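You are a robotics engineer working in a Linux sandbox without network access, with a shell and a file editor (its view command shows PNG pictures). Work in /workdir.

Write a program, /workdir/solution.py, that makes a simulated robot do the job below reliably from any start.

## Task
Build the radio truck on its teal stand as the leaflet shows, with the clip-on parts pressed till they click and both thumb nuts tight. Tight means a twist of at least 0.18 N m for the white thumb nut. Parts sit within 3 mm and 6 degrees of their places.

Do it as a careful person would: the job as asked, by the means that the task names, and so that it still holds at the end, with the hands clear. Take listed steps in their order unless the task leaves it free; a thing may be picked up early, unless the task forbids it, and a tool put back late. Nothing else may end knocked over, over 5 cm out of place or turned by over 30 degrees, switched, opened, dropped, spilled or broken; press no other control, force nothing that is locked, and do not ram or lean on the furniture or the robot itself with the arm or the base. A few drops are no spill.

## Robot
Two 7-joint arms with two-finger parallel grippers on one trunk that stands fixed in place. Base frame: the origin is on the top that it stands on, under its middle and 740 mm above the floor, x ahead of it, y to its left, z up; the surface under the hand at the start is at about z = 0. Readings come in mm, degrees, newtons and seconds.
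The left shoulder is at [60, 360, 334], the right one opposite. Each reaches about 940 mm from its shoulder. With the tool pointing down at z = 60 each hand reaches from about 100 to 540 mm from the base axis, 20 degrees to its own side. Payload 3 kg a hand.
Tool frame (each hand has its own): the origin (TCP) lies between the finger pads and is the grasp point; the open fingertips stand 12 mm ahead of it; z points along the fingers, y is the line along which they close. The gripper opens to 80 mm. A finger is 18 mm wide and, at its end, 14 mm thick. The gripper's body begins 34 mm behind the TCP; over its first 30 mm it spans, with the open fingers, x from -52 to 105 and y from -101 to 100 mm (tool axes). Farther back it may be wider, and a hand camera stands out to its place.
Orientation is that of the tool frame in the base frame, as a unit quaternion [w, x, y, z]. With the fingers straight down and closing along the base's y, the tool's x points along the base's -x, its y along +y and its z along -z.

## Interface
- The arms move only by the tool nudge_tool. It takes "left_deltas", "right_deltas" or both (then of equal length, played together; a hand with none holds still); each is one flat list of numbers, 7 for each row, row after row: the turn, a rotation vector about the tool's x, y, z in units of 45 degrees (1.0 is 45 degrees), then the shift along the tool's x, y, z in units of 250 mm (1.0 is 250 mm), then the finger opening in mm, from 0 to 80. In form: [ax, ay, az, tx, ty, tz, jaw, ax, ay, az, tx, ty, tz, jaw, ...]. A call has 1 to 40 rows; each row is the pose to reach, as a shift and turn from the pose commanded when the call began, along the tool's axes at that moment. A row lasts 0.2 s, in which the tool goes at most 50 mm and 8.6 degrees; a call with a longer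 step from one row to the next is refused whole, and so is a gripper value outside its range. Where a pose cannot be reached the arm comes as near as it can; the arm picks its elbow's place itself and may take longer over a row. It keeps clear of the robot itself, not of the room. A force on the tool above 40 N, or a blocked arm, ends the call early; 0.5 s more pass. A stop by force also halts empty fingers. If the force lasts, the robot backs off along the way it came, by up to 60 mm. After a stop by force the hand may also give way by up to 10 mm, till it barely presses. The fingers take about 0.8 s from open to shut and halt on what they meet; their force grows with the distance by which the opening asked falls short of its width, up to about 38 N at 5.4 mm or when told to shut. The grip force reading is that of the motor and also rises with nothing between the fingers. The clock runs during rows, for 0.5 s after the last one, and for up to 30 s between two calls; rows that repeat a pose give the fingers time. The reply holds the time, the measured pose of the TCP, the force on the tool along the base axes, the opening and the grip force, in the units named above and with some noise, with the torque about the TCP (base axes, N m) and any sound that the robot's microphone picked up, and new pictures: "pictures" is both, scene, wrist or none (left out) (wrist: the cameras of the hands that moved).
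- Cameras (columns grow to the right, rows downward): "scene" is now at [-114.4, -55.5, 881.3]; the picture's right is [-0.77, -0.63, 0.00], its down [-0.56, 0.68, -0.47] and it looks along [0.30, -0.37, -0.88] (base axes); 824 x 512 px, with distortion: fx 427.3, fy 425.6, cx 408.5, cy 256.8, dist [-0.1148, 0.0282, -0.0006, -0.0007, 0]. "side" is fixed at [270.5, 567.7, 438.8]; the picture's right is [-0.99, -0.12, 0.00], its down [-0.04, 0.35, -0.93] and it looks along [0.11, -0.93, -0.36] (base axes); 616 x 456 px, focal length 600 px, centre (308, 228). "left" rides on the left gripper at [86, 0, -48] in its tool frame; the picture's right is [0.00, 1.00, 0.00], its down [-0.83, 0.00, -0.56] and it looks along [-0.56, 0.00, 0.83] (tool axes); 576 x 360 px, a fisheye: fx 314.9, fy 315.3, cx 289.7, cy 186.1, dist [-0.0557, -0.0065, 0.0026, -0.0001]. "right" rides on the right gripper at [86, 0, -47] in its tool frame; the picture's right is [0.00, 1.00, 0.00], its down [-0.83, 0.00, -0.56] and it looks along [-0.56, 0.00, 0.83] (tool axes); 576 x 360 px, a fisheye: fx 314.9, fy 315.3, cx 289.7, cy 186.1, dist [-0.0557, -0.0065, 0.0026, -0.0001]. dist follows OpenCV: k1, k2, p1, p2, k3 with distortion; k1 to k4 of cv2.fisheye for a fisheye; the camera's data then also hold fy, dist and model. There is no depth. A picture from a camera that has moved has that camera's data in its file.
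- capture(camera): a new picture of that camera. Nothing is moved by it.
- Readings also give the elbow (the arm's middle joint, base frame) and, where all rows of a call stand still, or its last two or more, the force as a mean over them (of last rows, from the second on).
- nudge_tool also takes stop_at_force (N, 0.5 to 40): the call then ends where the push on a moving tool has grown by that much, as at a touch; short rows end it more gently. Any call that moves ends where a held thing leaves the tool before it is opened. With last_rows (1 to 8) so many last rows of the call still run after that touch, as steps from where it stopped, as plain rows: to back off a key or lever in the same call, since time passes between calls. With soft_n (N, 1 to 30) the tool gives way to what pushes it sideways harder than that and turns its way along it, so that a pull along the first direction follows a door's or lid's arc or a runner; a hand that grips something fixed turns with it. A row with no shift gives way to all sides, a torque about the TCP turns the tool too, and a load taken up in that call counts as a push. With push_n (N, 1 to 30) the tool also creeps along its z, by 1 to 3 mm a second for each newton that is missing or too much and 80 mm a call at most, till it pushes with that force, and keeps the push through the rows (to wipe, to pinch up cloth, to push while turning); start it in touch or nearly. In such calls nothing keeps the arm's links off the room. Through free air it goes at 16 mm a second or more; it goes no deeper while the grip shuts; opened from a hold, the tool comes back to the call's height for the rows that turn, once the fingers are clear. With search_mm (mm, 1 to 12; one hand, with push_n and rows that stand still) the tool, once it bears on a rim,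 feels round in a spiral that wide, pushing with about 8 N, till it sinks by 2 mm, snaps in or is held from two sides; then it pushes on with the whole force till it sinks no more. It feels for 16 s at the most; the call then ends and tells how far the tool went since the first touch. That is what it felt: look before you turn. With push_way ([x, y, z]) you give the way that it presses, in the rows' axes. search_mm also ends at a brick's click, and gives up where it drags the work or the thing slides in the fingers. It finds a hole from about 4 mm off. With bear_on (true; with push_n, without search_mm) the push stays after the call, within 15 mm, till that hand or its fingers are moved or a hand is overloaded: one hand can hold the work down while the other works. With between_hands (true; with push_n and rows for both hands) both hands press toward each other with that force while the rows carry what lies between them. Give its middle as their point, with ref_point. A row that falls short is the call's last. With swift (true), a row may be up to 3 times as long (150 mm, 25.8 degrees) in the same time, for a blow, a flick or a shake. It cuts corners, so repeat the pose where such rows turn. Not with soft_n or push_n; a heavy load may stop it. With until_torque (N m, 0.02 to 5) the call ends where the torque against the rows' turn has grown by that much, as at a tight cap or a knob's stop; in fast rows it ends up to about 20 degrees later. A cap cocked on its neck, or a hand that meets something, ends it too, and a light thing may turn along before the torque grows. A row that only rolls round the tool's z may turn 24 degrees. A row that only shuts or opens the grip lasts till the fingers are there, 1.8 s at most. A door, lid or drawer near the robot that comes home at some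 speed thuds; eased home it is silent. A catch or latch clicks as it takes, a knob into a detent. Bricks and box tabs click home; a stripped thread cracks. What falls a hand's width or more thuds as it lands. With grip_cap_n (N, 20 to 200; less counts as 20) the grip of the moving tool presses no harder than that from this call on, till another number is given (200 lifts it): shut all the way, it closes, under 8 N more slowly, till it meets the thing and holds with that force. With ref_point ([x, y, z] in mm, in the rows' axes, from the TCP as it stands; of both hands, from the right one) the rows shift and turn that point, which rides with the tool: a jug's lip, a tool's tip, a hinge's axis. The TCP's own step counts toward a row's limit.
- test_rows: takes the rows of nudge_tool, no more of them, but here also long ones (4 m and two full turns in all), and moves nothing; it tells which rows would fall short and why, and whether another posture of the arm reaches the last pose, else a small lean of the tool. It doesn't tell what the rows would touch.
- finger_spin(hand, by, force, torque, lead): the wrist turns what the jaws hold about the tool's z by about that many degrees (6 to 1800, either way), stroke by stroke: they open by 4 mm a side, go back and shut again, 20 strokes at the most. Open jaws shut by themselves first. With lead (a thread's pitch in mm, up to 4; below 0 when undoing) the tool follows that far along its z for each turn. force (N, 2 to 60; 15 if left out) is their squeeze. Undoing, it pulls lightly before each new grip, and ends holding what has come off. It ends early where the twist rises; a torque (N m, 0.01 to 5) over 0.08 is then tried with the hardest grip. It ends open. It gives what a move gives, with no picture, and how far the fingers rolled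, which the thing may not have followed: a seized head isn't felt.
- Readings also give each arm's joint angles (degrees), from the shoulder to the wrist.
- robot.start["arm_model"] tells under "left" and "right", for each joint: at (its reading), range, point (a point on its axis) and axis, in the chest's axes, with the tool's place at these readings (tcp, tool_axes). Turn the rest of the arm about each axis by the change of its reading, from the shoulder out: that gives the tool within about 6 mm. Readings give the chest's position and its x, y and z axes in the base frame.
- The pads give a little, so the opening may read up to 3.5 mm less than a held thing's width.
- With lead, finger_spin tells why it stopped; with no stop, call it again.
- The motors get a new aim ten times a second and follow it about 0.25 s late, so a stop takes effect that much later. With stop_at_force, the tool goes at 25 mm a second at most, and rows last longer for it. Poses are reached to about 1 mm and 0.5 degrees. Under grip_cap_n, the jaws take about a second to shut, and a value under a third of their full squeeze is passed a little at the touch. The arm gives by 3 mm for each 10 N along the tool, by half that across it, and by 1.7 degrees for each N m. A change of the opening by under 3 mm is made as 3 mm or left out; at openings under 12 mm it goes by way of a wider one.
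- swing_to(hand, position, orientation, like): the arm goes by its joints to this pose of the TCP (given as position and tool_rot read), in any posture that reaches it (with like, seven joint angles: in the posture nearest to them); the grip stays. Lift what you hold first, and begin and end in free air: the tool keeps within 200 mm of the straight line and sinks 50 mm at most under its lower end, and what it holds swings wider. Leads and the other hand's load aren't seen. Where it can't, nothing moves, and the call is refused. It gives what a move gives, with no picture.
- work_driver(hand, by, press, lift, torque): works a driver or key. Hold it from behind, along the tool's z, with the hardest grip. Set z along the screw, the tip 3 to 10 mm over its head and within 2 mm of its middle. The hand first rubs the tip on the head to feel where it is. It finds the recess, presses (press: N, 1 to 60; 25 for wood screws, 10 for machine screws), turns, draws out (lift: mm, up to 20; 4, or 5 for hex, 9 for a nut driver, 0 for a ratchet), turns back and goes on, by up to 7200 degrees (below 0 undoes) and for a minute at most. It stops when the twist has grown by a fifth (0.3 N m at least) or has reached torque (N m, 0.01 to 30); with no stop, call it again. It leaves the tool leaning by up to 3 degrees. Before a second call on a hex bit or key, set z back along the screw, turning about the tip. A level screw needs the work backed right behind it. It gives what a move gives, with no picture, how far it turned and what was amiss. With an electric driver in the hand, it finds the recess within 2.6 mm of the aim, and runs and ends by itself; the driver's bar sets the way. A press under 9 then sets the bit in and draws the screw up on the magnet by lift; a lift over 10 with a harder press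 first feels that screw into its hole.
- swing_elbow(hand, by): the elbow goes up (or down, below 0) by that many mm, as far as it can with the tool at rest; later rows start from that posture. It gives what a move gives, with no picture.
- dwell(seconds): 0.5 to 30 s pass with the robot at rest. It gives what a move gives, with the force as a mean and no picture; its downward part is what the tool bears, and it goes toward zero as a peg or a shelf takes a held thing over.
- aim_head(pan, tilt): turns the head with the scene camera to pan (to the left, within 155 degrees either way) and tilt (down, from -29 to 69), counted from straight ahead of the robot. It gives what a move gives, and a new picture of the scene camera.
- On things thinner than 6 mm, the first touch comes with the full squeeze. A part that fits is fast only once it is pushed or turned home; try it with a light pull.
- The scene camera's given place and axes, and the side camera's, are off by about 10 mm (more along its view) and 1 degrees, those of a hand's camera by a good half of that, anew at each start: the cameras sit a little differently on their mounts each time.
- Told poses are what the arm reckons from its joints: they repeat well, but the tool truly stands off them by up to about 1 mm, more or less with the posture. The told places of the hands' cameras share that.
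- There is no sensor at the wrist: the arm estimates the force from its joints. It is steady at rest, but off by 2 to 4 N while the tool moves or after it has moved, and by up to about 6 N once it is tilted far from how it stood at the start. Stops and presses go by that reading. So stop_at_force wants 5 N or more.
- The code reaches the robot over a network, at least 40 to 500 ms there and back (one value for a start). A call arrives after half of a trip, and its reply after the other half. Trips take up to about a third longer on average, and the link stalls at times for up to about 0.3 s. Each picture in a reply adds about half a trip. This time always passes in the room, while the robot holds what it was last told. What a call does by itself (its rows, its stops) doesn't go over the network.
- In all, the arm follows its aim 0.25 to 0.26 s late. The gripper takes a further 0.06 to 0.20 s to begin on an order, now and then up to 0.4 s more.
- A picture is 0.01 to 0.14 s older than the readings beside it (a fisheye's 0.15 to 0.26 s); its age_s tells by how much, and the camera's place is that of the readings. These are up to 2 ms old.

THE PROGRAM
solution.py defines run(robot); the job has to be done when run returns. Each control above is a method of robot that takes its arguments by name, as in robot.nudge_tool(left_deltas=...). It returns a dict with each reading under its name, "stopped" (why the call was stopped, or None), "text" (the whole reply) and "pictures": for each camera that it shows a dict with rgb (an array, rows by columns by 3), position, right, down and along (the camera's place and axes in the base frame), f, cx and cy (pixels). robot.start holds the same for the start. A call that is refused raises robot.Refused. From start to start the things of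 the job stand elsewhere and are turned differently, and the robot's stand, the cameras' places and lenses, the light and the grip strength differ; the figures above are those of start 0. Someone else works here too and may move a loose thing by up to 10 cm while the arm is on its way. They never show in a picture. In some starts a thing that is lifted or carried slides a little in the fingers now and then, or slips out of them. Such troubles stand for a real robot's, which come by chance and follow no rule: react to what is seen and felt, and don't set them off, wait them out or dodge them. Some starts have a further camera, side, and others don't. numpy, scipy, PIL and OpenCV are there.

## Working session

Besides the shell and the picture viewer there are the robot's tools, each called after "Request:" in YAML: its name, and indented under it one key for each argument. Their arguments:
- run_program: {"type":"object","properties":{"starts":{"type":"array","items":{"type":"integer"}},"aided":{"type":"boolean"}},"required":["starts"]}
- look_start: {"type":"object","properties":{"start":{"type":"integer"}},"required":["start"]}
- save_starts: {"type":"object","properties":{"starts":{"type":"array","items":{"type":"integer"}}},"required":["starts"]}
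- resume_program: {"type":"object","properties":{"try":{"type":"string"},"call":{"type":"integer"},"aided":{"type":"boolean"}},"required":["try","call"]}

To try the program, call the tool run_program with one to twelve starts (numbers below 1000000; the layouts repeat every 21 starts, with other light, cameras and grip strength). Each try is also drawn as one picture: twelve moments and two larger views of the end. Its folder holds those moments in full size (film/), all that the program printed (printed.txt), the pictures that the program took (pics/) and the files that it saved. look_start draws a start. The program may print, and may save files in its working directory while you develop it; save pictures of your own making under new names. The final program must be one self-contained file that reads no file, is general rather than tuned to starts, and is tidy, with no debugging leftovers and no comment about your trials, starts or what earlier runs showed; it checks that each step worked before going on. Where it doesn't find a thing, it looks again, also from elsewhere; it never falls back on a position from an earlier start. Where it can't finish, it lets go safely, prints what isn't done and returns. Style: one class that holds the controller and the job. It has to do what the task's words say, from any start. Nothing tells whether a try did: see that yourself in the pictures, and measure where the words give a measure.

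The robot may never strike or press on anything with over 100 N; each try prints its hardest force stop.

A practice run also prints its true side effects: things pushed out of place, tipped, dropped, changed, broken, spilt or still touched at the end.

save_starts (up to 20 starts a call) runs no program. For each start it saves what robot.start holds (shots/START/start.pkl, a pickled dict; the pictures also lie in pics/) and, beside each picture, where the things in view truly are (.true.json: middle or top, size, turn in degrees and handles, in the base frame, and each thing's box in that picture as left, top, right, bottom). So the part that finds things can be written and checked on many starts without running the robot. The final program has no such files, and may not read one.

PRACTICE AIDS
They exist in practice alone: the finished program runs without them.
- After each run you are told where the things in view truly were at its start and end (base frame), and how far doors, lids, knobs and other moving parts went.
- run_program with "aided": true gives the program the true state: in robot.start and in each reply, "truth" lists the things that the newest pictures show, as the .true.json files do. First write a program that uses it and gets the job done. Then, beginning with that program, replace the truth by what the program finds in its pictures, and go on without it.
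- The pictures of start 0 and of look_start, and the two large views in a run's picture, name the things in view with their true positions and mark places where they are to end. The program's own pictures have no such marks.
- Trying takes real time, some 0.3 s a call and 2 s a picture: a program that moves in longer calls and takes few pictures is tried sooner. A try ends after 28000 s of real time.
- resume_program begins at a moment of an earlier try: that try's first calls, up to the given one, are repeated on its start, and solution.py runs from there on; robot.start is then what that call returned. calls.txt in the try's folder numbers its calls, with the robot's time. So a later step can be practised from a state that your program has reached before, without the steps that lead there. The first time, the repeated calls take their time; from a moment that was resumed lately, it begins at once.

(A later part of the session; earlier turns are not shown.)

```bash
cd /workdir; cat src/70_handle.py src/75_seat.py src/80_job.py
```

```text
    # ------------------------------------------------------------ taking and leaving parts

    def still_fits(self, part, plan, goal):
        """Whether the planned way down still serves if it leads to this goal."""
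        change = max(np.divide(apart(plan.pick.goal, goal), (4, 12)))
        relief = make_relief(self.things(part), self.fixtures, goal[None, :2, 3], plan.pick.slant)
        return change < 1 or (change < 3 and np.isfinite(room_costs(relief, goal, plan.width, [(plan.gap, 1, 0)])[0]))

    def take(self, part, plan):
        """Looks at the part again, grips it as planned and lifts it. Tells whether it hangs in the hand."""
        arm, opening = plan.arm, plan.width + 2 * plan.gap
        part.frame = plan.start
        if not self.hover(arm, plan.pick):
            return False
        arm.jaw = opening
        for height, options in ((40, {}), (0, {"stop_at_force": 12})):
            if not self.check_place(part, [self.look(arm)]):
                return False
            goal = part.frame @ plan.hold
            if not self.still_fits(part, plan, goal):
                self.note("replan", apart(plan.pick.goal, goal))
                return False
            if not self.glide(arm, shift(*height * arm.slant, height) @ goal, rest=2, **options):
                return self.shun(arm, plan.pick)
        width = self.set_jaw(arm, 0)
        miss = untwist(inv(goal) @ self.tool(arm))
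        self.note("shut", width, plan.width, self.state[arm.name + "_grasp_force"], miss)
        if not -2 < plan.width - width < (24 if part.kind in AXLES else 4):
            self.set_jaw(arm, opening)
            part.views = []
            self.check_place(part, self.look_closely(part))
            return self.shun(arm, plan.pick)
        part.grip, part.width = plan.hold @ twist(miss * [1, 0, 1, 0, 1, 0]), plan.width
        part.state, part.home, part.squeezed, arm.load = "held", False, width, part
        part.marks = imprint(self.look(arm), part.shape, arm.aim @ inv(part.grip), self.truck())
        plan.pick.goal = self.draw_out(arm) @ goal
        plan.start = plan.pick.goal @ inv(plan.hold)
        self.retreat(arm)
        return True

    def draw_out(self, arm):
        """If the part just gripped lies on the table under the truck, draws it out by the shortest way. Gives that shift."""
        part, spot = arm.load, arm.aim[None, :2, 3]
        points = apply(inv(part.grip), thinned_points(part.shape.skin, 4))
        steps = np.array([shift(x, y, 2) for x in range(-72, 73, 6) for y in range(-72, 73, 6)])
        if apply(arm.aim, points)[:, 2].min() < 10:
            spots, finger = np.vstack([spot - part.shape.radius, spot + part.shape.radius]), FINGER + [0, part.width / 2, 0]
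            under = headroom(make_relief(self.truck(), self.easel, spots), steps @ arm.aim, points, 3) < -1
            if under[len(steps) // 2]:
                points = np.vstack([points, finger, finger * [1, -1, 1]])
                hemmed = headroom(make_relief(self.things(), self.fixtures, spots), steps @ arm.aim, points, 3) < -1
                step = steps[np.argmin(norm(steps[:, :2, 3], axis=1) + 200 * under + 30 * hemmed)]
                self.note("draw out", step[:2, 3])
                self.glide(arm, shift(z=2) @ arm.aim)
                self.glide(arm, shift(*step[:2, 3]) @ arm.aim, pace=8, stop_at_force=12)
        return shift(*arm.aim[:2, 3] - spot[0])

    def let_go(self, arm, slack, state, frame):
        part, arm.load = arm.load, None
        part.frame, part.state, part.views = frame, state, []
        for opening in np.r_[np.arange(self.state[arm.name + "_gripper_width"] + 6, part.width + 1, 4), part.width + 2 * slack]:
            self.set_jaw(arm, opening)
        self.retreat(arm)

    def set_down(self, arm, goal, slack, frame):
        """Lowers the held part till it bears on the table, at the goal at the latest, and leaves it there."""
        self.glide(arm, shift(*25 * arm.slant, 25) @ goal, stop_at_force=20)
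        self.glide(arm, shift(z=-0.5) @ goal, rest=2, stop_at_force=9)
        self.let_go(arm, slack, "loose", frame)

    def put_back(self, plan):
        """Returns the held part to where it was taken from or, if no way leads there, puts it down."""
        arm = plan.arm
        self.note("put back")
        if any(self.hover(arm, plan.pick) for _ in range(3)):
            return self.set_down(arm, plan.pick.goal, plan.gap, plan.start)
        return self.put_down(arm)

    def put_down(self, arm):
        """Leaves the held part on whatever lies under the hand."""
        frame, arm.top = arm.aim @ inv(arm.load.grip), arm.aim[2, 3]
        self.glide(arm, shift(z=-apply(frame, arm.load.shape.corners)[:, 2].min()) @ arm.aim, pace=10, stop_at_force=8)
        self.let_go(arm, 4, "lost", arm.aim @ inv(arm.load.grip))

    def carry(self, plan):
        """Brings the held part over its planned place and gives a picture from there; puts it back if that fails or it has slid far."""
        arm, part = plan.arm, plan.arm.load
        if self.hover(arm, plan.place):
            view = self.check_grip(arm)
            distance, angle = apart(part.grip, plan.hold)
            if distance < 8 and angle < 12 and (part.kind in AXLES or abs(view.opening - part.squeezed) < 2.5):
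                return view
        self.shun(arm, plan.pick)
        return self.put_back(plan)

    def drag(self, part, plan):
        """Rests the fingertips on the part and draws it along the table. It may turn or lag, so it then counts as lost."""
        arm = plan.arm
        if self.hover(arm, plan) and self.check_place(part, [self.look(arm)]) and self.reach_down(plan, plan.goal):
            self.sink(arm, shift(z=-4) @ plan.goal)
            start = shift(*give(arm.aim, 7)) @ arm.aim
            self.glide(arm, start, rest=1)
            self.note("drag", part.kind, plan.step[:2, 3], self.force(arm))
            self.glide(arm, plan.step @ start, pace=5, stop_at_force=20)
            self.note("dragged", arm.aim[:3, 3] - start[:3, 3], self.force(arm))
            part.frame, part.state = shift(*(arm.aim - start)[:2, 3]) @ part.frame, "lost"
        self.retreat(arm)

    def move(self, part, plan):
        if self.take(part, plan) and self.carry(plan):
            self.set_down(plan.arm, plan.target @ part.grip, plan.slack, plan.rest)

    # ------------------------------------------------------------ pressing

    def plan_touch(self, arm, place, frames, neighbour=PARK, shunned=None):
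        """How the arm best brings its shut fingers down to one of the tool frames, given in the place's frame; or None.

        If a point is shunned, the hand leaves room round it for the other one."""
        frames = place @ frames
        relief = make_relief(self.things(), self.fixtures, frames[:, :2, 3])
        costs = room_costs(relief, shift(z=3) @ frames, 0, TOUCHING)[0]
        if shunned is not None:
            points = PALM @ frames[:, :3, :3].transpose(0, 2, 1) + frames[:, None, :3, 3]
            wrists = frames[:, :3, 3] - 207 * frames[:, :3, 2]
            costs += (np.maximum(0, 90 - norm(points[..., :2] - shunned[:2], axis=2).min(1))
                      + np.maximum(0, 175 - norm(wrists[:, :2] - shunned[:2], axis=1)) / 3) / 30
        plan = self.approach(arm, frames, costs, neighbour=neighbour)
        if plan:
            plan.arm, plan.frame, plan.opening = arm, inv(place) @ plan.goal, 0
        return plan

    def far_post(self, part):
        return -90 * np.sign(part.seat[0, 3]), 0, 65.2

    def plan_steadying(self, part, arm, posture):
        """How the other hand holds the far end of the chassis down while the arm stands in this posture."""
        return self.plan_touch(self.other(arm), part.carrier.frame, touch_frames(self.far_post(part), 3), posture)

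    def reach_down(self, plan, goal):
        """Brings the hovering hand's fingertips just over the spot that they are to press."""
        self.set_jaw(plan.arm, plan.opening)
        return (self.glide(plan.arm, shift(z=12) @ goal) and self.glide(plan.arm, shift(z=2) @ goal, rest=2, stop_at_force=12)
                or self.shun(plan.arm, plan))

    def steady(self, part, arm):
        """Rests the other hand on the far post if pressing the part would tip the chassis.

        Gives the (arm, frame) pairs that are to push along with the arm, or None if the other hand can't get there."""
        if part.kind not in OUTBOARD:
            return []
        plan = self.plan_steadying(part, arm, self.joints(arm))
        self.note("steady", plan and plan.cost)
        if plan and self.hover_beside(plan.arm, plan) and self.reach_down(plan, plan.goal):
            return [(plan.arm, plan.goal)]
        return None

    def push(self, hands, force):
        """Pushes each (arm, frame) down with about that force, and eases off."""
        shares = np.r_[np.linspace(0.15, 1, 7), 1, 1]
        self.play([(arm, [shift(*share * give(goal, force)) @ goal for share in shares]) for arm, goal in hands],
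                  stop_at_force=min(force + 8, 39))
        self.note("pushed", *[x for arm, goal in hands for x in (self.tool(arm)[:3, 3] - goal[:3, 3], self.force(arm)[2])])
        self.play([(arm, list(between(arm.aim, shift(z=0.5) @ goal, (0.3, 0.6, 1, 1)))) for arm, goal in hands])

    def peck(self, arm, goal, helpers):
        """Lifts the held part off the studs and winds it lightly down toward the goal. Gives how far above that it bears."""
        shares = np.r_[np.arange(1, 15) / 14, 1, 1]
        heights = np.r_[7, 7, 7, 7, 4.7 - 4.5 * shares]
        circles = np.r_[np.zeros(4), 0.8 * (1 - shares ** 2) * np.exp(16j * shares)]
        frames = [shift(step.real, step.imag, height) @ goal for step, height in zip(circles, heights)]
        frames[:2] = [shift(z=goal[2, 3] + 7 - arm.aim[2, 3]) @ arm.aim] * 2
        along = [(helper, [shift(z=0.35 * (min(height, 5) - 3)) @ rest for height in heights]) for helper, rest in helpers]
        self.play([(arm, frames)] + along, stop_at_force=22)
        return self.tool(arm)[2, 3] - goal[2, 3]

    def clip(self, part, arm, goal, again):
        """Feels for the studs with the held part till it sinks onto them, and presses it on. Tells whether it was pressed.

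        The first time, the expected height of the studs is trusted; again, only what is felt."""
        clicks, helpers, top = self.clicks(), self.steady(part, arm), -np.inf if again else STUD
        if helpers is not None or part.kind not in OVERHANGING:
            heights = []
            for place in peck_places():
                height = self.peck(arm, shift(*place) @ goal, helpers or [])
                top = max(top, height)
                heights.append(height)
                if height < top - 1.4 or self.clicks() > clicks:
                    break
            self.note("pecks", heights, "at", place @ goal[:3, :3], (self.tool(arm)[:3, 3] - goal[:3, 3]) * [1, 1, 0] @ goal[:3, :3])
        if helpers is not None:
            self.push([(arm, shift(*self.tool(arm)[:3, 3] - goal[:3, 3]) @ goal)] + helpers, 30 if again else 24)
        self.park(self.other(arm))
        part.home = self.clicks() > clicks
        return helpers is not None

    def plan_thumbing(self, part):
        plans = []
        for arm in self.arms:
            post = apply(part.carrier.frame, self.far_post(part)) if part.kind in OUTBOARD else None
            plan = self.plan_touch(arm, part.frame, touch_frames(*PRESSES[part.kind]), shunned=post)
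            if plan and post is not None:
                helper = self.plan_steadying(part, arm, plan.posture)
                plan.cost += helper.cost if helper else np.inf
            plans += [plan] if plan and np.isfinite(plan.cost) else []
        return min(plans, key=lambda plan: plan.cost, default=None)

    def thumb(self, part):
        """Presses a part that rests on its seat home with the fingertips; if it does not click, it is to be taken off again."""
        plan, clicks = self.plan_thumbing(part), self.clicks()
        if plan and self.hover(plan.arm, plan):
            self.note("thumb", part.kind, plan.arm.name, plan.cost, untwist(plan.frame @ inv(DOWN)))
            goal = self.locate(part, [self.look(plan.arm)]) @ plan.frame
            helpers = self.steady(part, plan.arm) if self.reach_down(plan, goal) else None
            for force in (24, 32):
                if helpers is not None and self.clicks() == clicks:
                    self.push([(plan.arm, goal)] + helpers, force)
            self.park(self.other(plan.arm))
            self.retreat(plan.arm)
        part.home = self.clicks() > clicks
        if not part.home:
            part.state = "loose"

    # ------------------------------------------------------------ seating parts

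    def preview(self, part, plan):
        """Pictures of the seat taken with the empty hand from where it will bring the part, which would hide it."""
        arm, views = plan.arm, []
        if part.kind in HIDING and self.hover(arm, plan.place):
            arm.jaw = plan.width + 2 * plan.slack
            for height in (60, 30, 15):
                self.glide(arm, shift(z=height + ENTRIES.get(part.kind, 4)) @ plan.place.goal)
                views.append(self.look(arm))
        return views

    def align(self, arm, heights, views):
        """Brings the held part down over its seat in stages, looking at both. Gives the seat as it was seen, or None."""
        part = arm.load
        for stage, height in enumerate(heights):
            views += [self.check_grip(arm)] if stage else []
            seat = self.locate(part, views)
            if not self.glide(arm, shift(z=height) @ seat @ part.grip, rest=2, **{"stop_at_force": 10} if height < 20 else {}):
                return None
        return seat

    def sink(self, arm, goal, force=6):
        """Lets the held part gently down to the goal. Gives how far from that it came to rest."""
        self.glide(arm, goal, pace=3, rest=2, stop_at_force=force)
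        self.note("sink", self.tool(arm)[:3, 3] - goal[:3, 3], self.force(arm))
        return self.tool(arm)[:3, 3] - goal[:3, 3]

    def lower(self, arm, seat, height):
        """Lets the held part down to this height over its seat, circling if it catches at the entry. Tells whether it got there."""
        part, entry = arm.load, ENTRIES[arm.load.kind]
        held, first = seat @ part.grip, max(height, entry - 5)
        for radius in (1.5, 2.8, 0):
            x, y, caught = self.sink(arm, shift(z=first) @ held)
            free = caught < (2.6 if first < 3 else 1.5)
            if free and not (first > 3 and self.tipped(part, seat, self.look(arm))):
                goal = shift(0.7 * x, 0.7 * y, height) @ held
                return first == height or any(self.sink(arm, goal, force)[2] < most for force, most in ((6, 1.5), (9, 3.5)))
            if radius:
                level = (entry if free else first + caught) - 1.3
                self.play([(arm, [shift(z=level) @ step @ held for step in spiral(radius)])], stop_at_force=15)
        return False

    def tighten(self, arm, part, seat):
        """Spins the nut, which is between the fingers on its thread, down till it is tight."""
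        arm.load, part.frame, part.state, turns = None, self.seat_frame(part), "fitted", 0
        rise = arm.aim[2, 3] - (seat @ part.grip)[2, 3]
        for torque in (0.25, 0.25, 0.25, 0.25, 0.2):
            reply = self.call("finger_spin", hand=arm.name, by=720, force=20, torque=torque, lead=PITCH)
            arm.aim, arm.jaw = self.tool(arm), self.state[arm.name + "_gripper_width"]
            turns += reply.get("fingers rolled", 0) / 360
            self.note("spin", turns, untwist(inv(seat) @ arm.aim)[:3])
            if reply["stopped"]:
                part.home = "twist" in reply["stopped"]
                break
            centre = apply(seat, part.grip[:3, 3]) + [0, 0, max(0, rise - turns * PITCH)]
            self.glide(arm, shift(*centre - arm.aim[:3, 3]) @ arm.aim, rest=2)
        self.set_jaw(arm, part.width + 14)
        self.retreat(arm)

    def retighten(self, part):
        """Takes hold of a nut that is on its post but not yet tight, and spins it on."""
        plan = self.plan_fitting(part)
        if plan and self.hover(plan.arm, plan.place):
            seat, part.grip = self.locate(part, [self.look(plan.arm)]), inv(part.frame) @ plan.place.goal
            self.set_jaw(plan.arm, plan.width + 14)
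            if self.glide(plan.arm, shift(z=1.5) @ seat @ part.grip, rest=2, stop_at_force=10):
                self.tighten(plan.arm, part, seat)
                self.inspect(part, [self.look(plan.arm)])

    def deliver(self, part, plan, views):
        """Carries the held part to its place, seats it, presses or screws it home if it can, and lets go."""
        arm, entry, view = plan.arm, ENTRIES.get(part.kind, 4), self.carry(plan)
        if not view:
            return None
        views.append(view)
        part.grip = part.shape.symmetries[plan.place.index] @ part.grip
        for again in (False, True, True):
            seat = self.align(arm, (entry + 25, entry + 7, entry + 3)[2 * again:], views)
            if seat is None:
                break
            if part.kind in CLIPPED:
                pressed = self.clip(part, arm, seat @ part.grip, again)
                seated = part.home or (part.kind not in OVERHANGING and (again or not pressed))
                if not (pressed or seated):
                    break
            else:
                seated = self.lower(arm, seat, THREAD if part.kind == "nut" else 2 if part.kind in AXLES else 0)
            if seated:
                if part.kind == "nut":
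                    self.tighten(arm, part, seat)
                else:
                    self.let_go(arm, plan.slack, "fitted", self.seat_frame(part))
                return (part.home and part.kind in CLIPPED) or self.inspect(part, [self.look(arm)])
            self.glide(arm, shift(z=entry + 7) @ seat @ part.grip, pace=6)
            views.append(self.check_grip(arm, knocked=True))
        self.shun(arm, plan.place)
        return self.put_back(plan)

    # ------------------------------------------------------------ the job

    def shift_aside(self, part, better_than=np.inf, shunned=None):
        """Moves the part to a better spot, or else one that blocks it, or else drags it. Tells whether anything was tried."""
        plan, action = self.plan_shift(part, shunned), self.move
        if plan is None and better_than == np.inf:
            other = not shunned and self.blocker(part)
            if other and self.shift_aside(other, shunned=part):
                return True
            plan, action = self.plan_drag(part), self.drag
        elif plan and plan.after > better_than:
            return False
        if plan:
            self.note("shift", part.kind, plan.arm.name, plan.cost, *((plan.after, plan.rest[:2, 3]) if action == self.move else ()))
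            self.attempt(action, part, plan)
        return bool(plan)

    def ready(self, part):
        """Shifts parts till this one can go straight to its seat, and gives the plan for that, or None."""
        for _ in range(6):
            if part.state != "loose":
                break
            plan = self.plan_fitting(part)
            if (plan and plan.cost < 2.6) or not self.shift_aside(part, plan.cost - 0.8 if plan else np.inf):
                return plan
        return None

    def clear_site(self):
        """Moves away the parts that the truck would cover or hem in."""
        for part in sorted(self.parts[1:], key=lambda each: each.state == "loose" and -apply(each.frame, each.shape.corners)[:, 2].max()):
            for _ in range(4):
                if part.state != "loose" or self.truck_distance(part) > 110:
                    break
                plan = self.plan_fitting(part) if self.truck_distance(part) > (70 if part.kind == "aerial" else 12) else None
                if plan and plan.cost < 3:
                    break
                before = part.frame
                if not self.shift_aside(part, plan.cost - 0.8 if plan else np.inf) or (plan and apart(before, part.frame)[0] > 30):
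                    break

    def choose_twin(self, part):
        """Of two like parts that are still to be fitted, makes the handier one the part."""
        twin = next((each for each in self.parts[part.step + 1:] if each.kind == part.kind), None)
        if twin and twin.state == part.state == "loose":
            costs = []
            for _ in range(2):
                costs.append(sum(plan.cost if plan else 6 for plan in map(self.plan_fitting, (part, twin))))
                if len(costs) == 1 or costs[1] > costs[0]:
                    part.frame, part.views, twin.frame, twin.views = twin.frame, twin.views, part.frame, part.views

    def attempt(self, action, *arguments):
        """Carries an action out, and then looks for the parts that have slipped or gone missing on the way."""
        known = [part for part in self.parts if part.state != "lost"]
        try:
            action(*arguments)
        except InterruptedError as slip:
            print(slip)
        for part in known:
            if part.state == "lost":
                self.seek(part)

    def advance(self, part):
        """Does what is next for a part that is not yet home."""
        if part.state == "lost":
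            return self.seek(part)
        if part.state == "fitted":
            return self.retighten(part) if part.kind == "nut" else self.thumb(part)
        self.choose_twin(part)
        plan = self.ready(part)
        if plan:
            self.note("==", part.kind, plan.arm.name, plan.cost, untwist(plan.hold @ inv(DOWN)).round().astype(int).tolist(),
                      plan.gap, plan.slack, [int(np.degrees(np.arccos(-way.goal[2, 2]))) for way in (plan.pick, plan.place)])
            views, before = self.preview(part, plan), self.parts[:part.step]
            for each in before if part.kind == "body" and views else ():
                if each.kind in AXLES + ("battery",):
                    self.inspect(each, views)
            if all(each.home for each in before) and self.take(part, plan):
                self.deliver(part, plan, views)
        elif part.state == "loose":
            self.note("no plan", part.kind, part.frame[:3, 3], part.frame[2, :3])
            views = self.look_closely(part)
            self.check_place(part, views)
            self.review(views)

    def assemble(self):
        """Fits the parts in the leaflet's order, till all are home or one has failed too often."""
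        for part in iter(lambda: next((each for each in self.parts if not each.home), None), None):
            part.tries += 3 if part.state == "lost" else 1
            if part.tries > 12:
                break
            self.attempt(self.advance, part)

    def prepare(self):
        """Finds the parts and clears the site. Tells whether there is a stand to build on."""
        if not self.find_stand():
            return False
        self.take_stock()
        for part in self.parts:
            if part.state == "lost":
                self.seek(part)
        self.clear_site()
        return True

    def build(self):
        try:
            if self.prepare():
                self.assemble()
        finally:
            self.finish()

    def finish(self):
        """Puts down what is still held, takes the hands clear and says what is not done."""
        for arm in self.arms:
            if arm.load:
                self.attempt(self.put_down, arm)
            self.park(arm)
        missing = [kind for step, (kind, _, _) in enumerate(STEPS) if step >= len(self.parts) or not self.parts[step].home]
        print("Not fitted: " + ", ".join(missing) if missing else "The truck is built.")


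def run(robot):
    TruckBuilder(robot).build()
```

```bash
cd /workdir; cat dev/wrap.py dev/res.sh dev/lg.sh dev/ed.py; head -5 dev/full.py; cat dev/full.py | wc -l
```

```text
"development wrapper: logs calls and pictures"
from sol import *
import pickle,time,traceback,copy,glob
np.set_printoptions(suppress=True,precision=2,linewidth=200)
def strip(v):
    return Record(**{k:x for k,x in vars(v).items() if k not in('smooth','fields','image')})
def dress(v):
    if v.rgb.ndim<3: v.rgb=cv2.imdecode(v.rgb,1)
    if not hasattr(v,'image'): v.image=(v.rgb.tobytes(),v.rgb.shape)
    return v
def fmt(x):
    if isinstance(x,(float,np.floating)): return '%.2f'%x
    if isinstance(x,(tuple,list,np.ndarray)): return '['+' '.join(('%.1f'%y if len(x)>2 else fmt(y)) if isinstance(y,(float,np.floating)) else fmt(y) for y in x)+']'
    return str(x)
class Counting:
    def __init__(s,robot,b): s.__dict__.update(robot=robot,b=b)
    def __getattr__(s,name):
        x=getattr(s.robot,name)
        if name in('Refused','reply') or not callable(x): return x
        def f(**k):
            r=x(**k); s.b.n+=1; return r
        return f
class Dev(TruckBuilder):
    quiet=(); loud=False
    def __init__(s,robot):
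        s.t0=time.time(); s.n=0; s.trace=[]; s.truth=[]; s.views=[]
        if 'left' not in robot.start.get('pictures',{}) or 'right' not in robot.start['pictures']: robot.start['pictures']=pickle.load(open('/workdir/shots/0/start.pkl','rb'))['pictures']
        super().__init__(Counting(robot,s))
    def note(s,*a):
        if a[0] not in s.quiet: s.log(s.n,*map(fmt,a))
    def log(s,*a):
        if s.loud: print(*a)
        else:
            with open('log.txt','a') as f: print(*a,file=f)
    def call(s,control,**k):
        try: r=super().call(control,**k)
        except InterruptedError:
            s.log(s.n,'  SLIP',(s.state['stopped'] or '')[:50],[l for l in s.state['text'].splitlines() if l.startswith('heard')]); raise
        if r['stopped']=='refused': s.log(s.n,'  refused',control,k.get('hand')); return r
        s.trace.append(control[0] if k.get('pictures','none')=='none' else 'P')
        if r.get('truth'): s.truth=r['truth']
        if r['stopped']: s.log(s.n,'  stopped',control[:5],r['stopped'][:95].replace('stopped in row','row').replace('the force on the tool changed by as much as was asked','touch').split(';')[0])
        for l in r['text'].splitlines():
            if l.startswith('heard'): s.log(s.n,'  ',l)
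        return r
    def arrived(s,arm,goal):
        ok=super().arrived(arm,goal)
        if not ok and not s.state['stopped']: s.note('  short',arm.name,s.tool(arm)[:3,3],s.tool(arm)[:3,3]-goal[:3,3],apart(s.tool(arm),goal)[1],s.joints(arm).round().astype(int).tolist(),[l[l.find('('):][:90] for l in s.state['text'].splitlines() if 'short' in l or 'reach' in l][:1])
        return ok
    def set_room(s,*a): s.room=a; super().set_room(*a)
    def look(s,arm):
        v=super().look(arm); v.hand=arm.name; v.n=s.n; w=strip(v); w.truth=s.truth; w.rgb=cv2.imencode('.png',np.ascontiguousarray(v.rgb))[1]
        w.things=[(p.kind,p.frame.copy() if p.state!='held' else s.tool([a for a in s.arms if a.load is p][0])@inv(p.grip),p.state) for p in s.parts+[s.stand] if p.state!='lost']
        with open('views.pkl','ab') as f: pickle.dump(w,f)
        return v
    def save(s):
        parts=[{k:(x if k!='views' else [v.n for v in x]) for k,x in vars(p).items() if k not in('shape','carrier')} for p in s.parts]
        arms=[dict(top=a.top,slant=a.slant,jaw=a.jaw,correction=a.correction,aim=a.aim,camera=a.camera,load=[i for i,p in enumerate(s.parts) if p is a.load]) for a in s.arms]
        pickle.dump(dict(n=s.n,parts=parts,arms=arms,stand=s.stand.frame,room=s.room,extra=getattr(s,'extra',None),parents=getattr(s,'parents',[]),failures=[(a.name,g) for a,g in s.failures],first=[v.n for v in s.first_views],places=[([k for k in s.kit if s.kit[k] is h][0],f) for h,f in s.first_places],phantoms=s.phantoms,joints=[s.joints(a) for a in s.arms]),open('state%d.pkl'%s.n,'wb'))
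    def load(s,run,n):
        d=pickle.load(open(glob.glob(f'/workdir/runs/{run}*/state{n}.pkl')[0],'rb')); s.n=d['n']; s.set_stand(d['stand']); s.set_room(*(d['room'] if len(d['room'])==3 else (d['room'][0],[(c[:,0].min(),c[:,1].min(),c[:,1].max()) for c in d['room'][2].corners.reshape(-1,8,3)],d['room'][1]))); s.extra=d['extra']; s.parents=d.get('parents',[])+[(run,n)]; s.saved=d
        pool={v.n:v for r,m in s.parents for v in views_of(r) if v.n<=m}; get=lambda v:dress(v) if not isinstance(v,int) else get(pool[v])
        for v in pool.values(): v.frame=v.told@d['arms'][v.hand=='right']['correction']; v.blockers[0]=(s.screens,np.eye(4))
        s.failures=[(s.arms[a=='right'],g) for a,g in d.get('failures',[])]
        s.first_views=[get(v) for v in d.get('first',[])]; s.first_places=[(s.kit[k],f) for k,f in d.get('places',[])]; s.phantoms=d.get('phantoms',[])
        for p,(kind,carrier,place) in zip(d['parts'],STEPS):
            q=Record(**{'tries':0,'home':p['state']=='fitted','frame':None,**p}); q.shape=s.kit[kind]; q.carrier=next(x for x in s.parts+[s.stand] if x.kind==carrier); q.seat=shift(*place); q.step=len(s.parts); q.views=[get(v) for v in p.get('views',[])]; s.parts.append(q)
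        for a,x in zip(s.arms,d['arms']):
            vars(a).update(x); a.load=s.parts[x['load'][0]] if x['load'] else None
    def advance(s,p):
        s.note('--',p.kind,p.tries,'%.0fs'%(time.time()-s.t0)); return super().advance(p)
    def attempt(s,*a):
        s.save(); return super().attempt(*a)
    def report(s):
        import resource; print('calls',s.n,'%.0f s'%(time.time()-s.t0),'cpu %.0f'%time.process_time(),'MB',resource.getrusage(0).ru_maxrss//1000)
    def part(s,kind,i=0): return [p for p in s.parts if p.kind==kind][i]
    def force(s,arm): return np.array(s.state[arm.name+'_contact_force'],float)
def views_of(run):
    f=glob.glob(f'/workdir/runs/{run}*/views.pkl'); out=[]
    if not f: return out
    f=open(f[0],'rb')
    while True:
        try: x=pickle.load(f)
        except EOFError: return out
        out+=x if isinstance(x,list) else [x]
def runner(body,cls=Dev):
    def run(robot):
        b=cls(robot)
        try: body(b)
        except Exception: print(traceback.format_exc()[-900:])
        b.report()
    return run
#!/bin/bash
# res.sh RUN_startS n : solution.py continues the job from that saved state
cat > /workdir/solution.py <<F
import sys,os; sys.path.insert(0,'/workdir/dev')
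from wrap import *
def body(b):
    b.load('$1',$2)
    for p in b.parts: p.tries=0
    try: ${3:-b.assemble()}
    finally: b.finish()
run=runner(body)
F
#!/bin/bash
# lg.sh RUN_startS from to : log lines without routine ones
awk -v a=${2:-0} -v b=${3:-99999} '$1>=a && $1<=b' /workdir/runs/$1*/log.txt | grep -v "^[0-9]* \(carrier\|tipped\|spin\|sink\|shut\|pushed\|steady\|--\) " | grep -v " grip .* $" | grep -v "heard: snap\|stopped nudge row .*touch\|stopped finge" | awk '!($2=="place" && $(NF-7)+0>0.5)' | awk '!($2=="inspect" && $(NF-7)+0<2.5 && $(NF-6)+0>0.5)' | cut -c1-${W:-150}
def sub(path, *pairs):
    path=path if path.startswith('/') else __import__('glob').glob('/workdir/src/%s*'%path)[0]
    s=open(path).read()
    for a,b in pairs:
        assert s.count(a)==1,(path,a,s.count(a)); s=s.replace(a,b)
    open(path,'w').write(s)
import sys,os; sys.path.insert(0,'/workdir/dev')
from wrap import *
run=runner(lambda b: b.build())
3
```

```bash
cd /workdir; cat src/10_geo.py | sed -n 1,180p; grep -n "def mount_solids" -A16 src/*.py | cut -d- -f3- | cut -c1-170
```

```text
"""Builds the radio truck on its stand. Lengths are in mm, angles in degrees, forces in N."""
from functools import lru_cache
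from types import SimpleNamespace as Record

import cv2
import numpy as np
from numpy.linalg import inv, norm
from scipy.optimize import least_squares
from scipy.sparse.csgraph import dijkstra
from scipy.spatial import ConvexHull, cKDTree
from scipy.spatial.distance import cdist
from scipy.spatial.transform import Rotation


# ---------------------------------------------------------------- frames and solids

def shift(x=0.0, y=0.0, z=0.0):
    frame = np.eye(4)
    frame[:3, 3] = x, y, z
    return frame


def twist(vector):
    """The frame for a shift and a rotation vector."""
    frame = shift(*vector[:3])
    frame[:3, :3] = cv2.Rodrigues(np.radians(np.array(vector[3:6], float)))[0]
    return frame


def untwist(frame):
    return np.r_[frame[:3, 3], Rotation.from_matrix(frame[:3, :3]).as_rotvec(degrees=True)]


def turn(axis, angle):
    return twist([0, 0, 0] + [angle * (name == axis) for name in "xyz"])


def moved(frame, step):
    """The frame after a shift and a turn about its own origin, both along the base axes."""
    result = twist(step) @ shift(*-frame[:3, 3]) @ frame
    result[:3, 3] += frame[:3, 3]
    return result


def apply(frame, points):
    return np.asarray(points, float) @ frame[:3, :3].T + frame[:3, 3]


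def unit(vectors):
    return vectors / (norm(vectors, axis=-1, keepdims=True) + 1e-12)


def apart(one, other):
    """Distance and angle between two frames."""
    step = untwist(inv(one) @ other)
    return norm(step[:3]), norm(step[3:])


def spiral(radius):
    """Level shifts that wind outward to the radius and end in the middle."""
    shares = np.r_[np.arange(1, 25) / 24, 0]
    return [shift(*radius * share ** 0.7 * np.array([np.cos(19 * share), np.sin(19 * share)])) for share in shares]


def box(x0, x1, y0, y1, z0, z1, colour):
    return np.array([[x, y, z] for x in (x0, x1) for y in (y0, y1) for z in (z0, z1)], float), colour


def slab(outline, y0, y1, colour):
    return np.array([[x, y, z] for x, z in outline for y in (y0, y1)], float), colour


def rod(start, end, radius, colour, end_radius=None):
    start, end = np.array(start, float), np.array(end, float)
    along = unit(end - start)
    across = unit(np.cross(along, [1, 0, 0] if abs(along[0]) < 0.9 else [0, 1, 0]))
    sides = 16 if radius < 8 else 28
    angles = (np.arange(sides) + 0.5) * 2 * np.pi / sides
    ring = np.outer(np.cos(angles), across) + np.outer(np.sin(angles), np.cross(along, across))
    ring *= 1 + 3.3 / sides ** 2
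    return np.vstack([start + radius * ring, end + (end_radius or radius) * ring]), colour


def peg(x, y, z0, z1, radius, colour, end_radius=None):
    return rod((x, y, z0), (x, y, z1), radius, colour, end_radius)


def disc(y0, y1, z, radius, colour, end_radius=None):
    return rod((0, y0, z), (0, y1, z), radius, colour, end_radius)


def thinned_points(points, spacing):
    return points[np.unique((points / spacing).round(), axis=0, return_index=True)[1]]


def make_hull(solids):
    """The face planes of a union of convex solids, and a ball round them."""
    faces = [ConvexHull(corners).equations for corners, _ in solids]
    planes = [each[np.unique(each.round(4) + 0.0, axis=0, return_index=True)[1]] for each in faces]
    corners = np.vstack([corners for corners, _ in solids])
    middle = (corners.min(0) + corners.max(0)) / 2
    return Record(planes=np.vstack(planes), first=np.cumsum([0] + [len(each) for each in planes[:-1]]), corners=corners,
                  colours=np.array([colour for _, colour in solids]), middle=middle,
                  radius=norm(corners - middle, axis=1).max())


def make_shape(solids, spacing=1.5):
    """A hull with points along its outer edges and points over its skin."""
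    shape, edges, skin = make_hull(solids), [], []
    for index, (corners, _) in enumerate(solids):
        hull = ConvexHull(corners)
        faces = hull.equations
        for face, neighbours in enumerate(hull.neighbors):
            a, b, c = corners[hull.simplices[face]]
            count = int(max(norm(b - a), norm(c - a), norm(c - b)) / 2.0) + 1
            u, v = np.nonzero(np.add.outer(np.arange(count + 1), np.arange(count + 1)) <= count)
            skin.append(a + np.outer(u / count, b - a) + np.outer(v / count, c - a))
            for opposite, other in enumerate(neighbours):
                if other > face and faces[face, :3] @ faces[other, :3] < 0.9999:
                    start, end = corners[np.delete(hull.simplices[face], opposite)]
                    count = max(1, round(norm(end - start) / spacing))
                    rest = np.r_[unit(end - start), faces[face, :3], faces[other, :3], index]
                    points = start + np.outer((np.arange(count) + 0.5) / count, end - start)
                    edges.append(np.c_[points, np.tile(rest, (count, 1))])
    edges, skin = np.vstack(edges), np.vstack(skin[::-1])
    points, left, right, owner = edges[:, :3], edges[:, 6:9], edges[:, 9:12], edges[:, 12].astype(int)
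    inside = depths(shape, points)
    inside[np.arange(len(points)), owner] = 1
    keep = inside.min(1) > -0.05
    alike = shape.colours[owner][:, None] == shape.colours
    for one, other in ((left, right), (right, left)):
        flush = ((depths(shape, points + 0.3 * other - 0.1 * one) < 0) & alike).any(1)
        keep &= ~(flush & (depths(shape, points + 0.3 * other + 0.2 * one).min(1) > 0))
    shape.edges, shape.tangents, shape.left, shape.right = points[keep], edges[keep, 3:6], left[keep], right[keep]
    shape.sharp, shape.gleam = (shape.left * shape.right).sum(1) < 0.85, None
    skin = thinned_points(skin, 2.5)
    shape.skin = skin[depths(shape, skin).min(1) > -0.5]
    return shape


def depths(shape, points):
    """For each point and solid, how far the point is outside (below 0: inside)."""
    return np.maximum.reduceat(points @ shape.planes[:, :3].T + shape.planes[:, 3], shape.first, axis=1)


def cast(shape, origins, ways):
    """For each ray and solid, how far along the ray it enters and leaves."""
    slope = (ways @ shape.planes[:, :3].T).astype(np.float32)
    slope[abs(slope) < 1e-7] = 1e-7
    reach = -(np.atleast_2d(origins) @ shape.planes[:, :3].T + shape.planes[:, 3]).astype(np.float32) / slope
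    return (np.maximum.reduceat(np.where(slope < 0, reach, -1e9), shape.first, axis=1),
            np.minimum.reduceat(np.where(slope > 0, reach, 1e9), shape.first, axis=1))


def hidden(shape, frame, points, eye):
    """Which points the shape, standing at the frame, hides from the eye."""
    points, eye = apply(inv(frame), points), apply(inv(frame), eye)
    ways = unit(eye - points)
    near = np.flatnonzero(norm(np.cross(shape.middle - eye, ways), axis=1) < shape.radius)
    result = np.zeros(len(points), bool)
    if len(near):
        enter, leave = cast(shape, points[near], ways[near])
        before = enter < norm(eye - points[near], axis=1)[:, None]
        result[near] = ((leave - np.maximum(enter, 0) > 0.4) & before).any(1)
    return result


def outline(shape, frame, eye, most=700):
    """Points and directions (base frame) of the edges that the shape shows to the eye."""
    ways = apply(inv(frame), eye) - shape.edges
    left, right = (ways * shape.left).sum(1) > 0, (ways * shape.right).sum(1) > 0
    shown = np.flatnonzero((left ^ right) | (left & right & shape.sharp))
    shown = shown[np.unique(np.linspace(0, len(shown) - 1, most).astype(int))]
    points = apply(frame, shape.edges[shown])
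    free = ~hidden(shape, frame, points, eye)
    points, tangents = points[free], shape.tangents[shown[free]] @ frame[:3, :3].T
    if shape.gleam and abs(frame[2, 2]) < 0.5:
        return map(np.vstack, zip((points, tangents), outline(shape.gleam, shift(z=3) @ frame, eye, most)))
    return points, tangents

src/20_parts.py:128:def mount_solids(foot=89):
    """The fixed parts of the robot: the feet of the arms, of this radius, and the head's mast with its clamp."""
    solids = [peg(5, 0, 0, 54, 47, ""), peg(5, 0, 54, 86, 43, ""), box(-80, 74, -26, 26, 86, 108, ""),
              rod((-22, 0, 108), (-170, 0, 860), 38, ""), peg(-140, 0, 820, 980, 90, "")]
    for s in BOTH:
        heel = [(x, s * 360 + t * y, z) for t in BOTH for x, y, top in ((62, 96, 12), (-95, 72, 12), (60, 64, 140), (-95, 52, 80))
                for z in (0, top)]
        solids += [peg(60, s * 360, 0, 155, foot, ""), peg(60, s * 360, 140, 290, 62, ""), (np.array(heel, float), "")]
    return solids


def backdrop_solids(feet, back):
    """Leaflets that lean back from their feet (x, and the span in y), with their props, and the wall at x = back."""
    return ([slab([(x, 0), (x + 165, 268), (x + 400, 268), (x + 400, 0)], y0, y1, "") for x, y0, y1 in feet]
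            + [box(back, back + 900, -2000, 2000, 0, 2000, "")])
```

```bash
cd /workdir; sed -n 1,60p src/20_parts.py | cut -c1-170; cat dev/t_x.py dev/t_all.py dev/t_drag.py
```

```text
# ---------------------------------------------------------------- the kit (x to the truck's front, z up)

BOTH = (-1, 1)


def stud(x, y, z):
    return peg(x, y, z, z + 3.6, 2.9, "stud")


def hoop(x, y, z0, z1, radius, colour):
    """Two legs and a top bar with rounded corners."""
    solids = [rod((x, 4 - y, z1), (x, y - 4, z1), radius, colour)]
    for s in BOTH:
        solids += [peg(x, s * y, z0, z1 - 4, radius, colour),
                   rod((x, s * (y + 0.2), z1 - 4.8), (x, s * (y - 4.8), z1 + 0.2), radius, colour)]
    return solids


def sockets(y):
    return [peg(0, s * y, -0.1, 1, 3.1, "hole") for s in BOTH]


def stand_solids():
    return ([box(-59.7, 59.7, -39.8, 39.8, 0, 5.6, "teal"), box(-41.7, 41.7, -18.8, 18.8, 5.6, 33, "teal"),
             peg(-25, 0, 33, 39.8, 4.9, "metal"), peg(25, 0, 33, 39.8, 2.9, "metal")]
            + [peg(s * 53, t * 33, 5.6, 6.6, 2.7, "metal") for s in BOTH for t in BOTH])


def chassis_solids():
    solids = [box(-117.9, 117.9, -25.9, 25.9, 0, 8, "grey"), peg(-25, 0, -0.1, 8.1, 5.3, "hole"),
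              peg(25, 0, -0.1, 8.1, 3.3, "hole")]
    for s in BOTH:
        solids += [peg(s * 90, 0, 8, 64.5, 2.9, "metal"), stud(-57.6, s * 7, 8), stud(37, s * 9, 8),
                   box(-60, 60, s * 23.1, s * 25.9, 8, 12, "grey"), box(-36, 16.5, s * 14.3, s * 17, 8, 13, "grey"),
                   box(s * 23.8 - 9.7, s * 26.3 - 9.7, -17, 17, 8, 13, "grey")]
        for t in BOTH:
            solids += [stud(s * 110, t * 12, 8)]
            solids += [box(s * 72 + u * 3.4, s * 72 + u * 12, t * 23.1, t * 25.9, 8, 27.8, "grey") for u in BOTH]
    return solids


def body_solids():
    solids = [box(-115.6, 113.4, -27.7, 27.7, 5, 13.8, "red"), box(-30.8, 32.8, -23.6, 23.6, 13.8, 15.5, "black"),
              box(41, 113.4, -27.7, 27.7, 13.8, 31, "red"), peg(-90, 0, 0, 13.9, 3.6, "hole"),
              peg(90, 0, 0, 31.1, 3.6, "hole")]
    for s in BOTH:
        solids += [stud(-48, s * 12, 13.8), stud(-9.6, s * 9, 15.5), stud(53.2, s * 16, 31)]
    return solids


def axle_solids(geared):
    solids = [disc(-27, 27, 0, 3, "metal")] + [disc(14.4, 19.2, 0, 8.5, "orange")] * geared
    for s in BOTH:
        solids += [disc(s * 35, s * 51.2, 0, 27.6, "black"), disc(s * 32.1, s * 35, 0, 23.9, "black", 27.6),
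                   disc(s * 51.2, s * 54, 0, 27.6, "black", 23.9), disc(s * 31.8, s * 54.3, 0, 16.9, "yellow"),
                   disc(s * 26.8, s * 32, 0, 3.2, "yellow", 9.2)]
    return solids


from t_drag import *
for a in sys.argv[1:]:
    b,p=case(a); t=time.time(); b.loud=True
    o=b.blocker(p); print(a,'blocker',o and (o.kind,o.frame[:3,3]),'%.0fs'%(time.time()-t))
    pl=b.plan_drag(p); print(' drag',pl and (pl.arm.name,pl.cost,pl.goal[:3,3],pl.goal[:3,2],pl.goal[:3,0],pl.step[:2,3],pl.opening),'%.0fs'%(time.time()-t))
from wrap import *
from sv import true_frames
from fake import Fake
import sys
def setup(n):
    b=Dev(Fake(n)); b.loud=True; b.quiet=('shift',); b.save=lambda:0; st=pickle.load(open(f'/workdir/dev/stock/stock{n}.pkl','rb')); b.set_stand(st[0]); b.set_room(*st[1])
    for a in b.arms: b.robot.q[a.name]=PARK.copy()
    b.state.update(b.robot.reply()); TF=true_frames(n,b.kit)
    for (kind,carrier,place),(f,state) in zip(STEPS,st[2]):
        if state=='lost': f=[T for k,T in TF if k==kind][0]
        b.parts.append(Record(kind=kind,shape=b.kit[kind],carrier=next(p for p in b.parts+[b.stand] if p.kind==carrier),seat=shift(*place),state='loose',step=len(b.parts),home=False,frame=f,tries=0,views=[]))
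    b.out=[]
    def move(p,pl): b.out.append('>%s:%s%.1f/%.1f'%(p.kind[:4],pl.arm.name[0],pl.cost,pl.after)+('' if abs(pl.rest[2,:3]@p.frame[2,:3])>0.95 and pl.rest[2,2]*p.frame[2,2]>-0.5 else str(pl.rest[2,:3].round().astype(int)).replace(' ',''))); p.frame=pl.rest
    b.move=move
    def drag(p,pl): b.out.append('DRAG:%s:%s%.1f%s'%(p.kind[:4],pl.arm.name[0],pl.cost,pl.step[:2,3].round())); p.frame=pl.step@p.frame
    b.drag=drag
    return b
def drop(b,p,rng,pose,lo,hi,gap):
    p.state='lost'
    while p.state=='lost':
        T=shift(rng.uniform(lo[0],hi[0]),b.stand.frame[1,3]+rng.uniform(lo[1],hi[1]))@turn('z',rng.uniform(0,360))@p.shape.templates[pose].pose; P=apply(T,p.shape.skin[::3])
        if min(cdist(P,apply(f,s.skin[::5])).min() for s,f in b.things())>gap and depths(b.mounts,P).min()>gap and depths(b.easel,P).min()>0 and P[:,1].min()>b.wall: p.frame,p.state=T,'loose'
def fit_all(b,parts):
    for p in parts: p.frame,p.state,p.home=b.seat_frame(p),'fitted',True
def sim(n):
    b=setup(n); out=b.out; t0=time.time()
    b.clear_site(); out.append('(%.0fs)'%(time.time()-t0))
    for p in b.parts:
        t=time.time(); b.choose_twin(p); pl=b.ready(p)
        if not pl or pl.cost>2.6 or time.time()-t>25: out.append('%s=%s'%(p.kind[:5].upper(),'%s%.1f'%(pl.arm.name[0],pl.cost) if pl else 'XX')+('(%.0fs)'%(time.time()-t) if time.time()-t>25 else ''))
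        if not pl: pickle.dump([(q.frame,q.state) for q in b.parts],open(f'/tmp/fail{n}_{p.step}.pkl','wb'))
        fit_all(b,[p])
    import resource
    print(n,b.stand.frame[:2,3],'%.0fs'%(time.time()-t0),'%dMB'%(resource.getrusage(0).ru_maxrss//1000),' '.join(out),flush=True)
if __name__=='__main__':
  for n in map(int,sys.argv[1:]): sim(n)
from off import *
from t_fail import restore,plan_view
import sys
def case(a):
    if ':' in a:
        r,n,k=a.split(':'); b=offline(r,int(n)); return b,b.parts[int(k)]
    return restore(*map(int,a.split('_')))
if __name__=='__main__':
  ims=[]
  for a in sys.argv[1:]:
    b,part=case(a); ims.append(cv2.resize(plan_view(b,part),None,fx=.5,fy=.5,interpolation=cv2.INTER_AREA))
    skin=apply(part.frame,part.shape.skin); c=apply(part.frame,part.shape.centre)
    tops = skin[np.argsort(-skin[:, 2])]
    tops = tops[np.unique(((tops - c)[:, :2] * 3 / part.shape.radius).round(), axis=0, return_index=True)[1]]
    frames,op=touch_frames([(p,0,0) for p in tops]); relief=make_relief(b.things(),b.fixtures,frames[:,:2,3])
    costs=room_costs(relief,shift(z=3)@frames,op,TOUCHING)[0]; ok=np.isfinite(costs)
    print(a,part.kind,c,len(frames),'room',ok.sum())
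    for arm in b.arms:
        F=frames[ok]; F=F[np.random.default_rng(0).permutation(len(F))[:150]]
        if not len(F): continue
        seeds=seed_postures(arm.chain,F,STYLES); j,m=solve(arm.chain,np.repeat(F,len(STYLES),0),seeds,seeds,margin=5); room,robot=b.gauge(arm,None,True,PARK)(j)
        r=m<0.5; print(' ',arm.name,'ik',r.sum(),'room',(r&(room>8)).sum(),'robot max',robot[r&(room>8)].max(initial=-99).round(1),np.sort(robot[r&(room>8)])[::-1][:200:20].round())
  from sv import sheet; sheet(ims,4,'/workdir/m1.png')
```

```bash
cd /workdir; grep -h "short" runs/0[5-6]*/log.txt | cut -c1-230 | awk '{print}' | sed 's/^[0-9]* *//' | cut -c1-210 | tail -30; W=170 dev/lg.sh 060_start4 0 2000 | grep -n -i "bull" | head -20
```

```text
short right [351.0 -314.8 127.0] [73.3 97.0 -10.2] 29.23 [-44 -44 79 174 88 39 -122] [(row 12: joint 4 at its end (1 is at the shoulder); short by 20.0 mm and 5.0 degrees)]
short right [372.6 -297.4 127.4] [94.7 114.7 -9.5] 36.76 [39 -12 -48 174 -62 2 -17] [(row 11: the arm would meet the robot's body; short by 21.0 mm and 6.0 degrees)]
short left [610.1 8.6 567.7] [-0.8 -2.8 -1.5] 0.16 [31 5 2 85 0 68 2] []
short left [161.2 -240.7 148.5] [-27.7 -9.5 17.0] 124.61 [55 24 20 130 -36 0 -146] [(row 1: the arm would meet the robot's body; short by 1.0 mm and 6.0 degrees)]
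short left [161.2 -240.8 148.5] [-22.6 -12.0 19.0] 132.62 [55 24 20 130 -36 0 -146] [(row 1: the arm would meet the robot's body; short by 1.0 mm and 6.0 degrees)]
short left [161.3 -240.8 148.5] [-22.5 -12.0 19.0] 132.62 [55 24 20 130 -36 0 -146] [(row 1: the arm would meet the robot's body; short by 1.0 mm and 6.0 degrees)]
short right [327.8 94.5 112.8] [0.3 2.3 4.3] 0.56 [41 21 18 127 -4 40 -148] []
short right [327.0 89.3 103.4] [-0.5 -2.9 -5.1] 0.44 [40 22 18 127 -4 40 -149] []
short right [64.3 98.4 221.5] [33.5 -1.9 -5.3] 8.53 [64 2 21 131 15 63 -141] [(row 12: the arm would meet the other arm; short by 9.0 mm and 2.0 degrees)]
short right [64.6 98.5 221.7] [33.8 -1.8 -5.1] 8.63 [64 2 21 131 15 63 -141] [(row 1: the arm would meet the other arm; short by 23.0 mm and 6.0 degrees)]
short right [64.6 98.5 221.7] [33.8 -1.8 -5.1] 8.63 [64 2 21 131 15 63 -141] [(row 1: the arm would meet the other arm; short by 24.0 mm and 6.0 degrees)]
short left [150.3 -269.4 87.9] [-0.0 -0.0 47.9] 0.04 [41 42 38 112 11 30 -94] [(row 2: the arm would meet the robot's body; short by 17.0 mm and 0.0 degrees)]
short left [175.7 -261.7 39.3] [0.3 -0.2 9.9] 0.11 [15 99 83 93 -72 78 100] [(row 1: the arm would meet the robot's body; short by 10.0 mm and 0.0 degrees)]
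short left [151.2 -266.7 89.3] [-0.4 0.3 50.1] 0.15 [22 59 58 111 -35 35 -63] [(row 2: the arm would meet the robot's body; short by 19.0 mm and 0.0 degrees)]
short left [151.9 -267.9 90.4] [0.3 -0.8 51.4] 0.25 [22 59 58 110 -36 36 -62] [(row 2: the arm would meet the robot's body; short by 19.0 mm and 0.0 degrees)]
short left [173.3 -359.2 82.5] [-0.8 -0.2 43.5] 0.44 [49 67 39 66 1 68 -109] [(row 4: the arm would meet the robot's body; short by 10.0 mm and 0.0 degrees)]
short left [325.1 -289.8 112.6] [-0.0 -1.3 3.7] 0.53 [44 46 29 90 -26 51 -7] []
short left [325.0 -287.4 116.8] [-0.1 1.1 -4.1] 0.53 [44 46 29 89 -26 52 -8] []
4:108 shift bull bar right 1.67 2.70 [460.00 -590.98]
30:510 == bull bar right 2.67 [13 0 9 0 56 0] 8.00 4.00 [33 56]
31:516 place bull bar 0.37 [0.0 -0.5 0.0 -0.1 -0.0 0.0] 2
32:541 found bull bar 1.27 [513.0 -651.7 11.9] [1.0 -0.0 0.0]
33:541 seek bull bar 11 []
34:541 == bull bar right 2.81 [12 0 13 0 64 0] 8.00 4.00 [25 64]
40:651 shift bull bar right 0.63 2.58 [281.32 -630.40]
41:653 place bull bar 0.45 [-0.1 0.5 35.9 -179.6 0.7 -0.4] 1
43:653 shift bull bar right 0.41 2.58 [435.58 -671.14]
44:657 place bull bar 0.50 [0.1 4.8 0.1 0.0 -0.0 0.0] 3
46:693 found bull bar 1.19 [438.8 -667.3 5.6] [0.8 0.0 -0.6]
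47:693 seek bull bar 12 []
48:693 shift bull bar right 8.16 2.09 [441.19 -652.62]
49:699 shift bull bar right 9.35 2.09 [441.19 -652.62]
50:706 shift bull bar right 10.40 2.09 [441.19 -652.62]
51:713 shift bull bar right 0.27 7.64 [429.25 -645.73]
52:732 no plan bull bar [429.2 -645.7 11.1] [0.8 0.0 -0.5]
54:740 shift bull bar right 5.61 2.21 [442.80 -658.63]
55:758 == bull bar right 2.21 [11 0 17 0 32 0] 8.00 4.00 [32 32]
```

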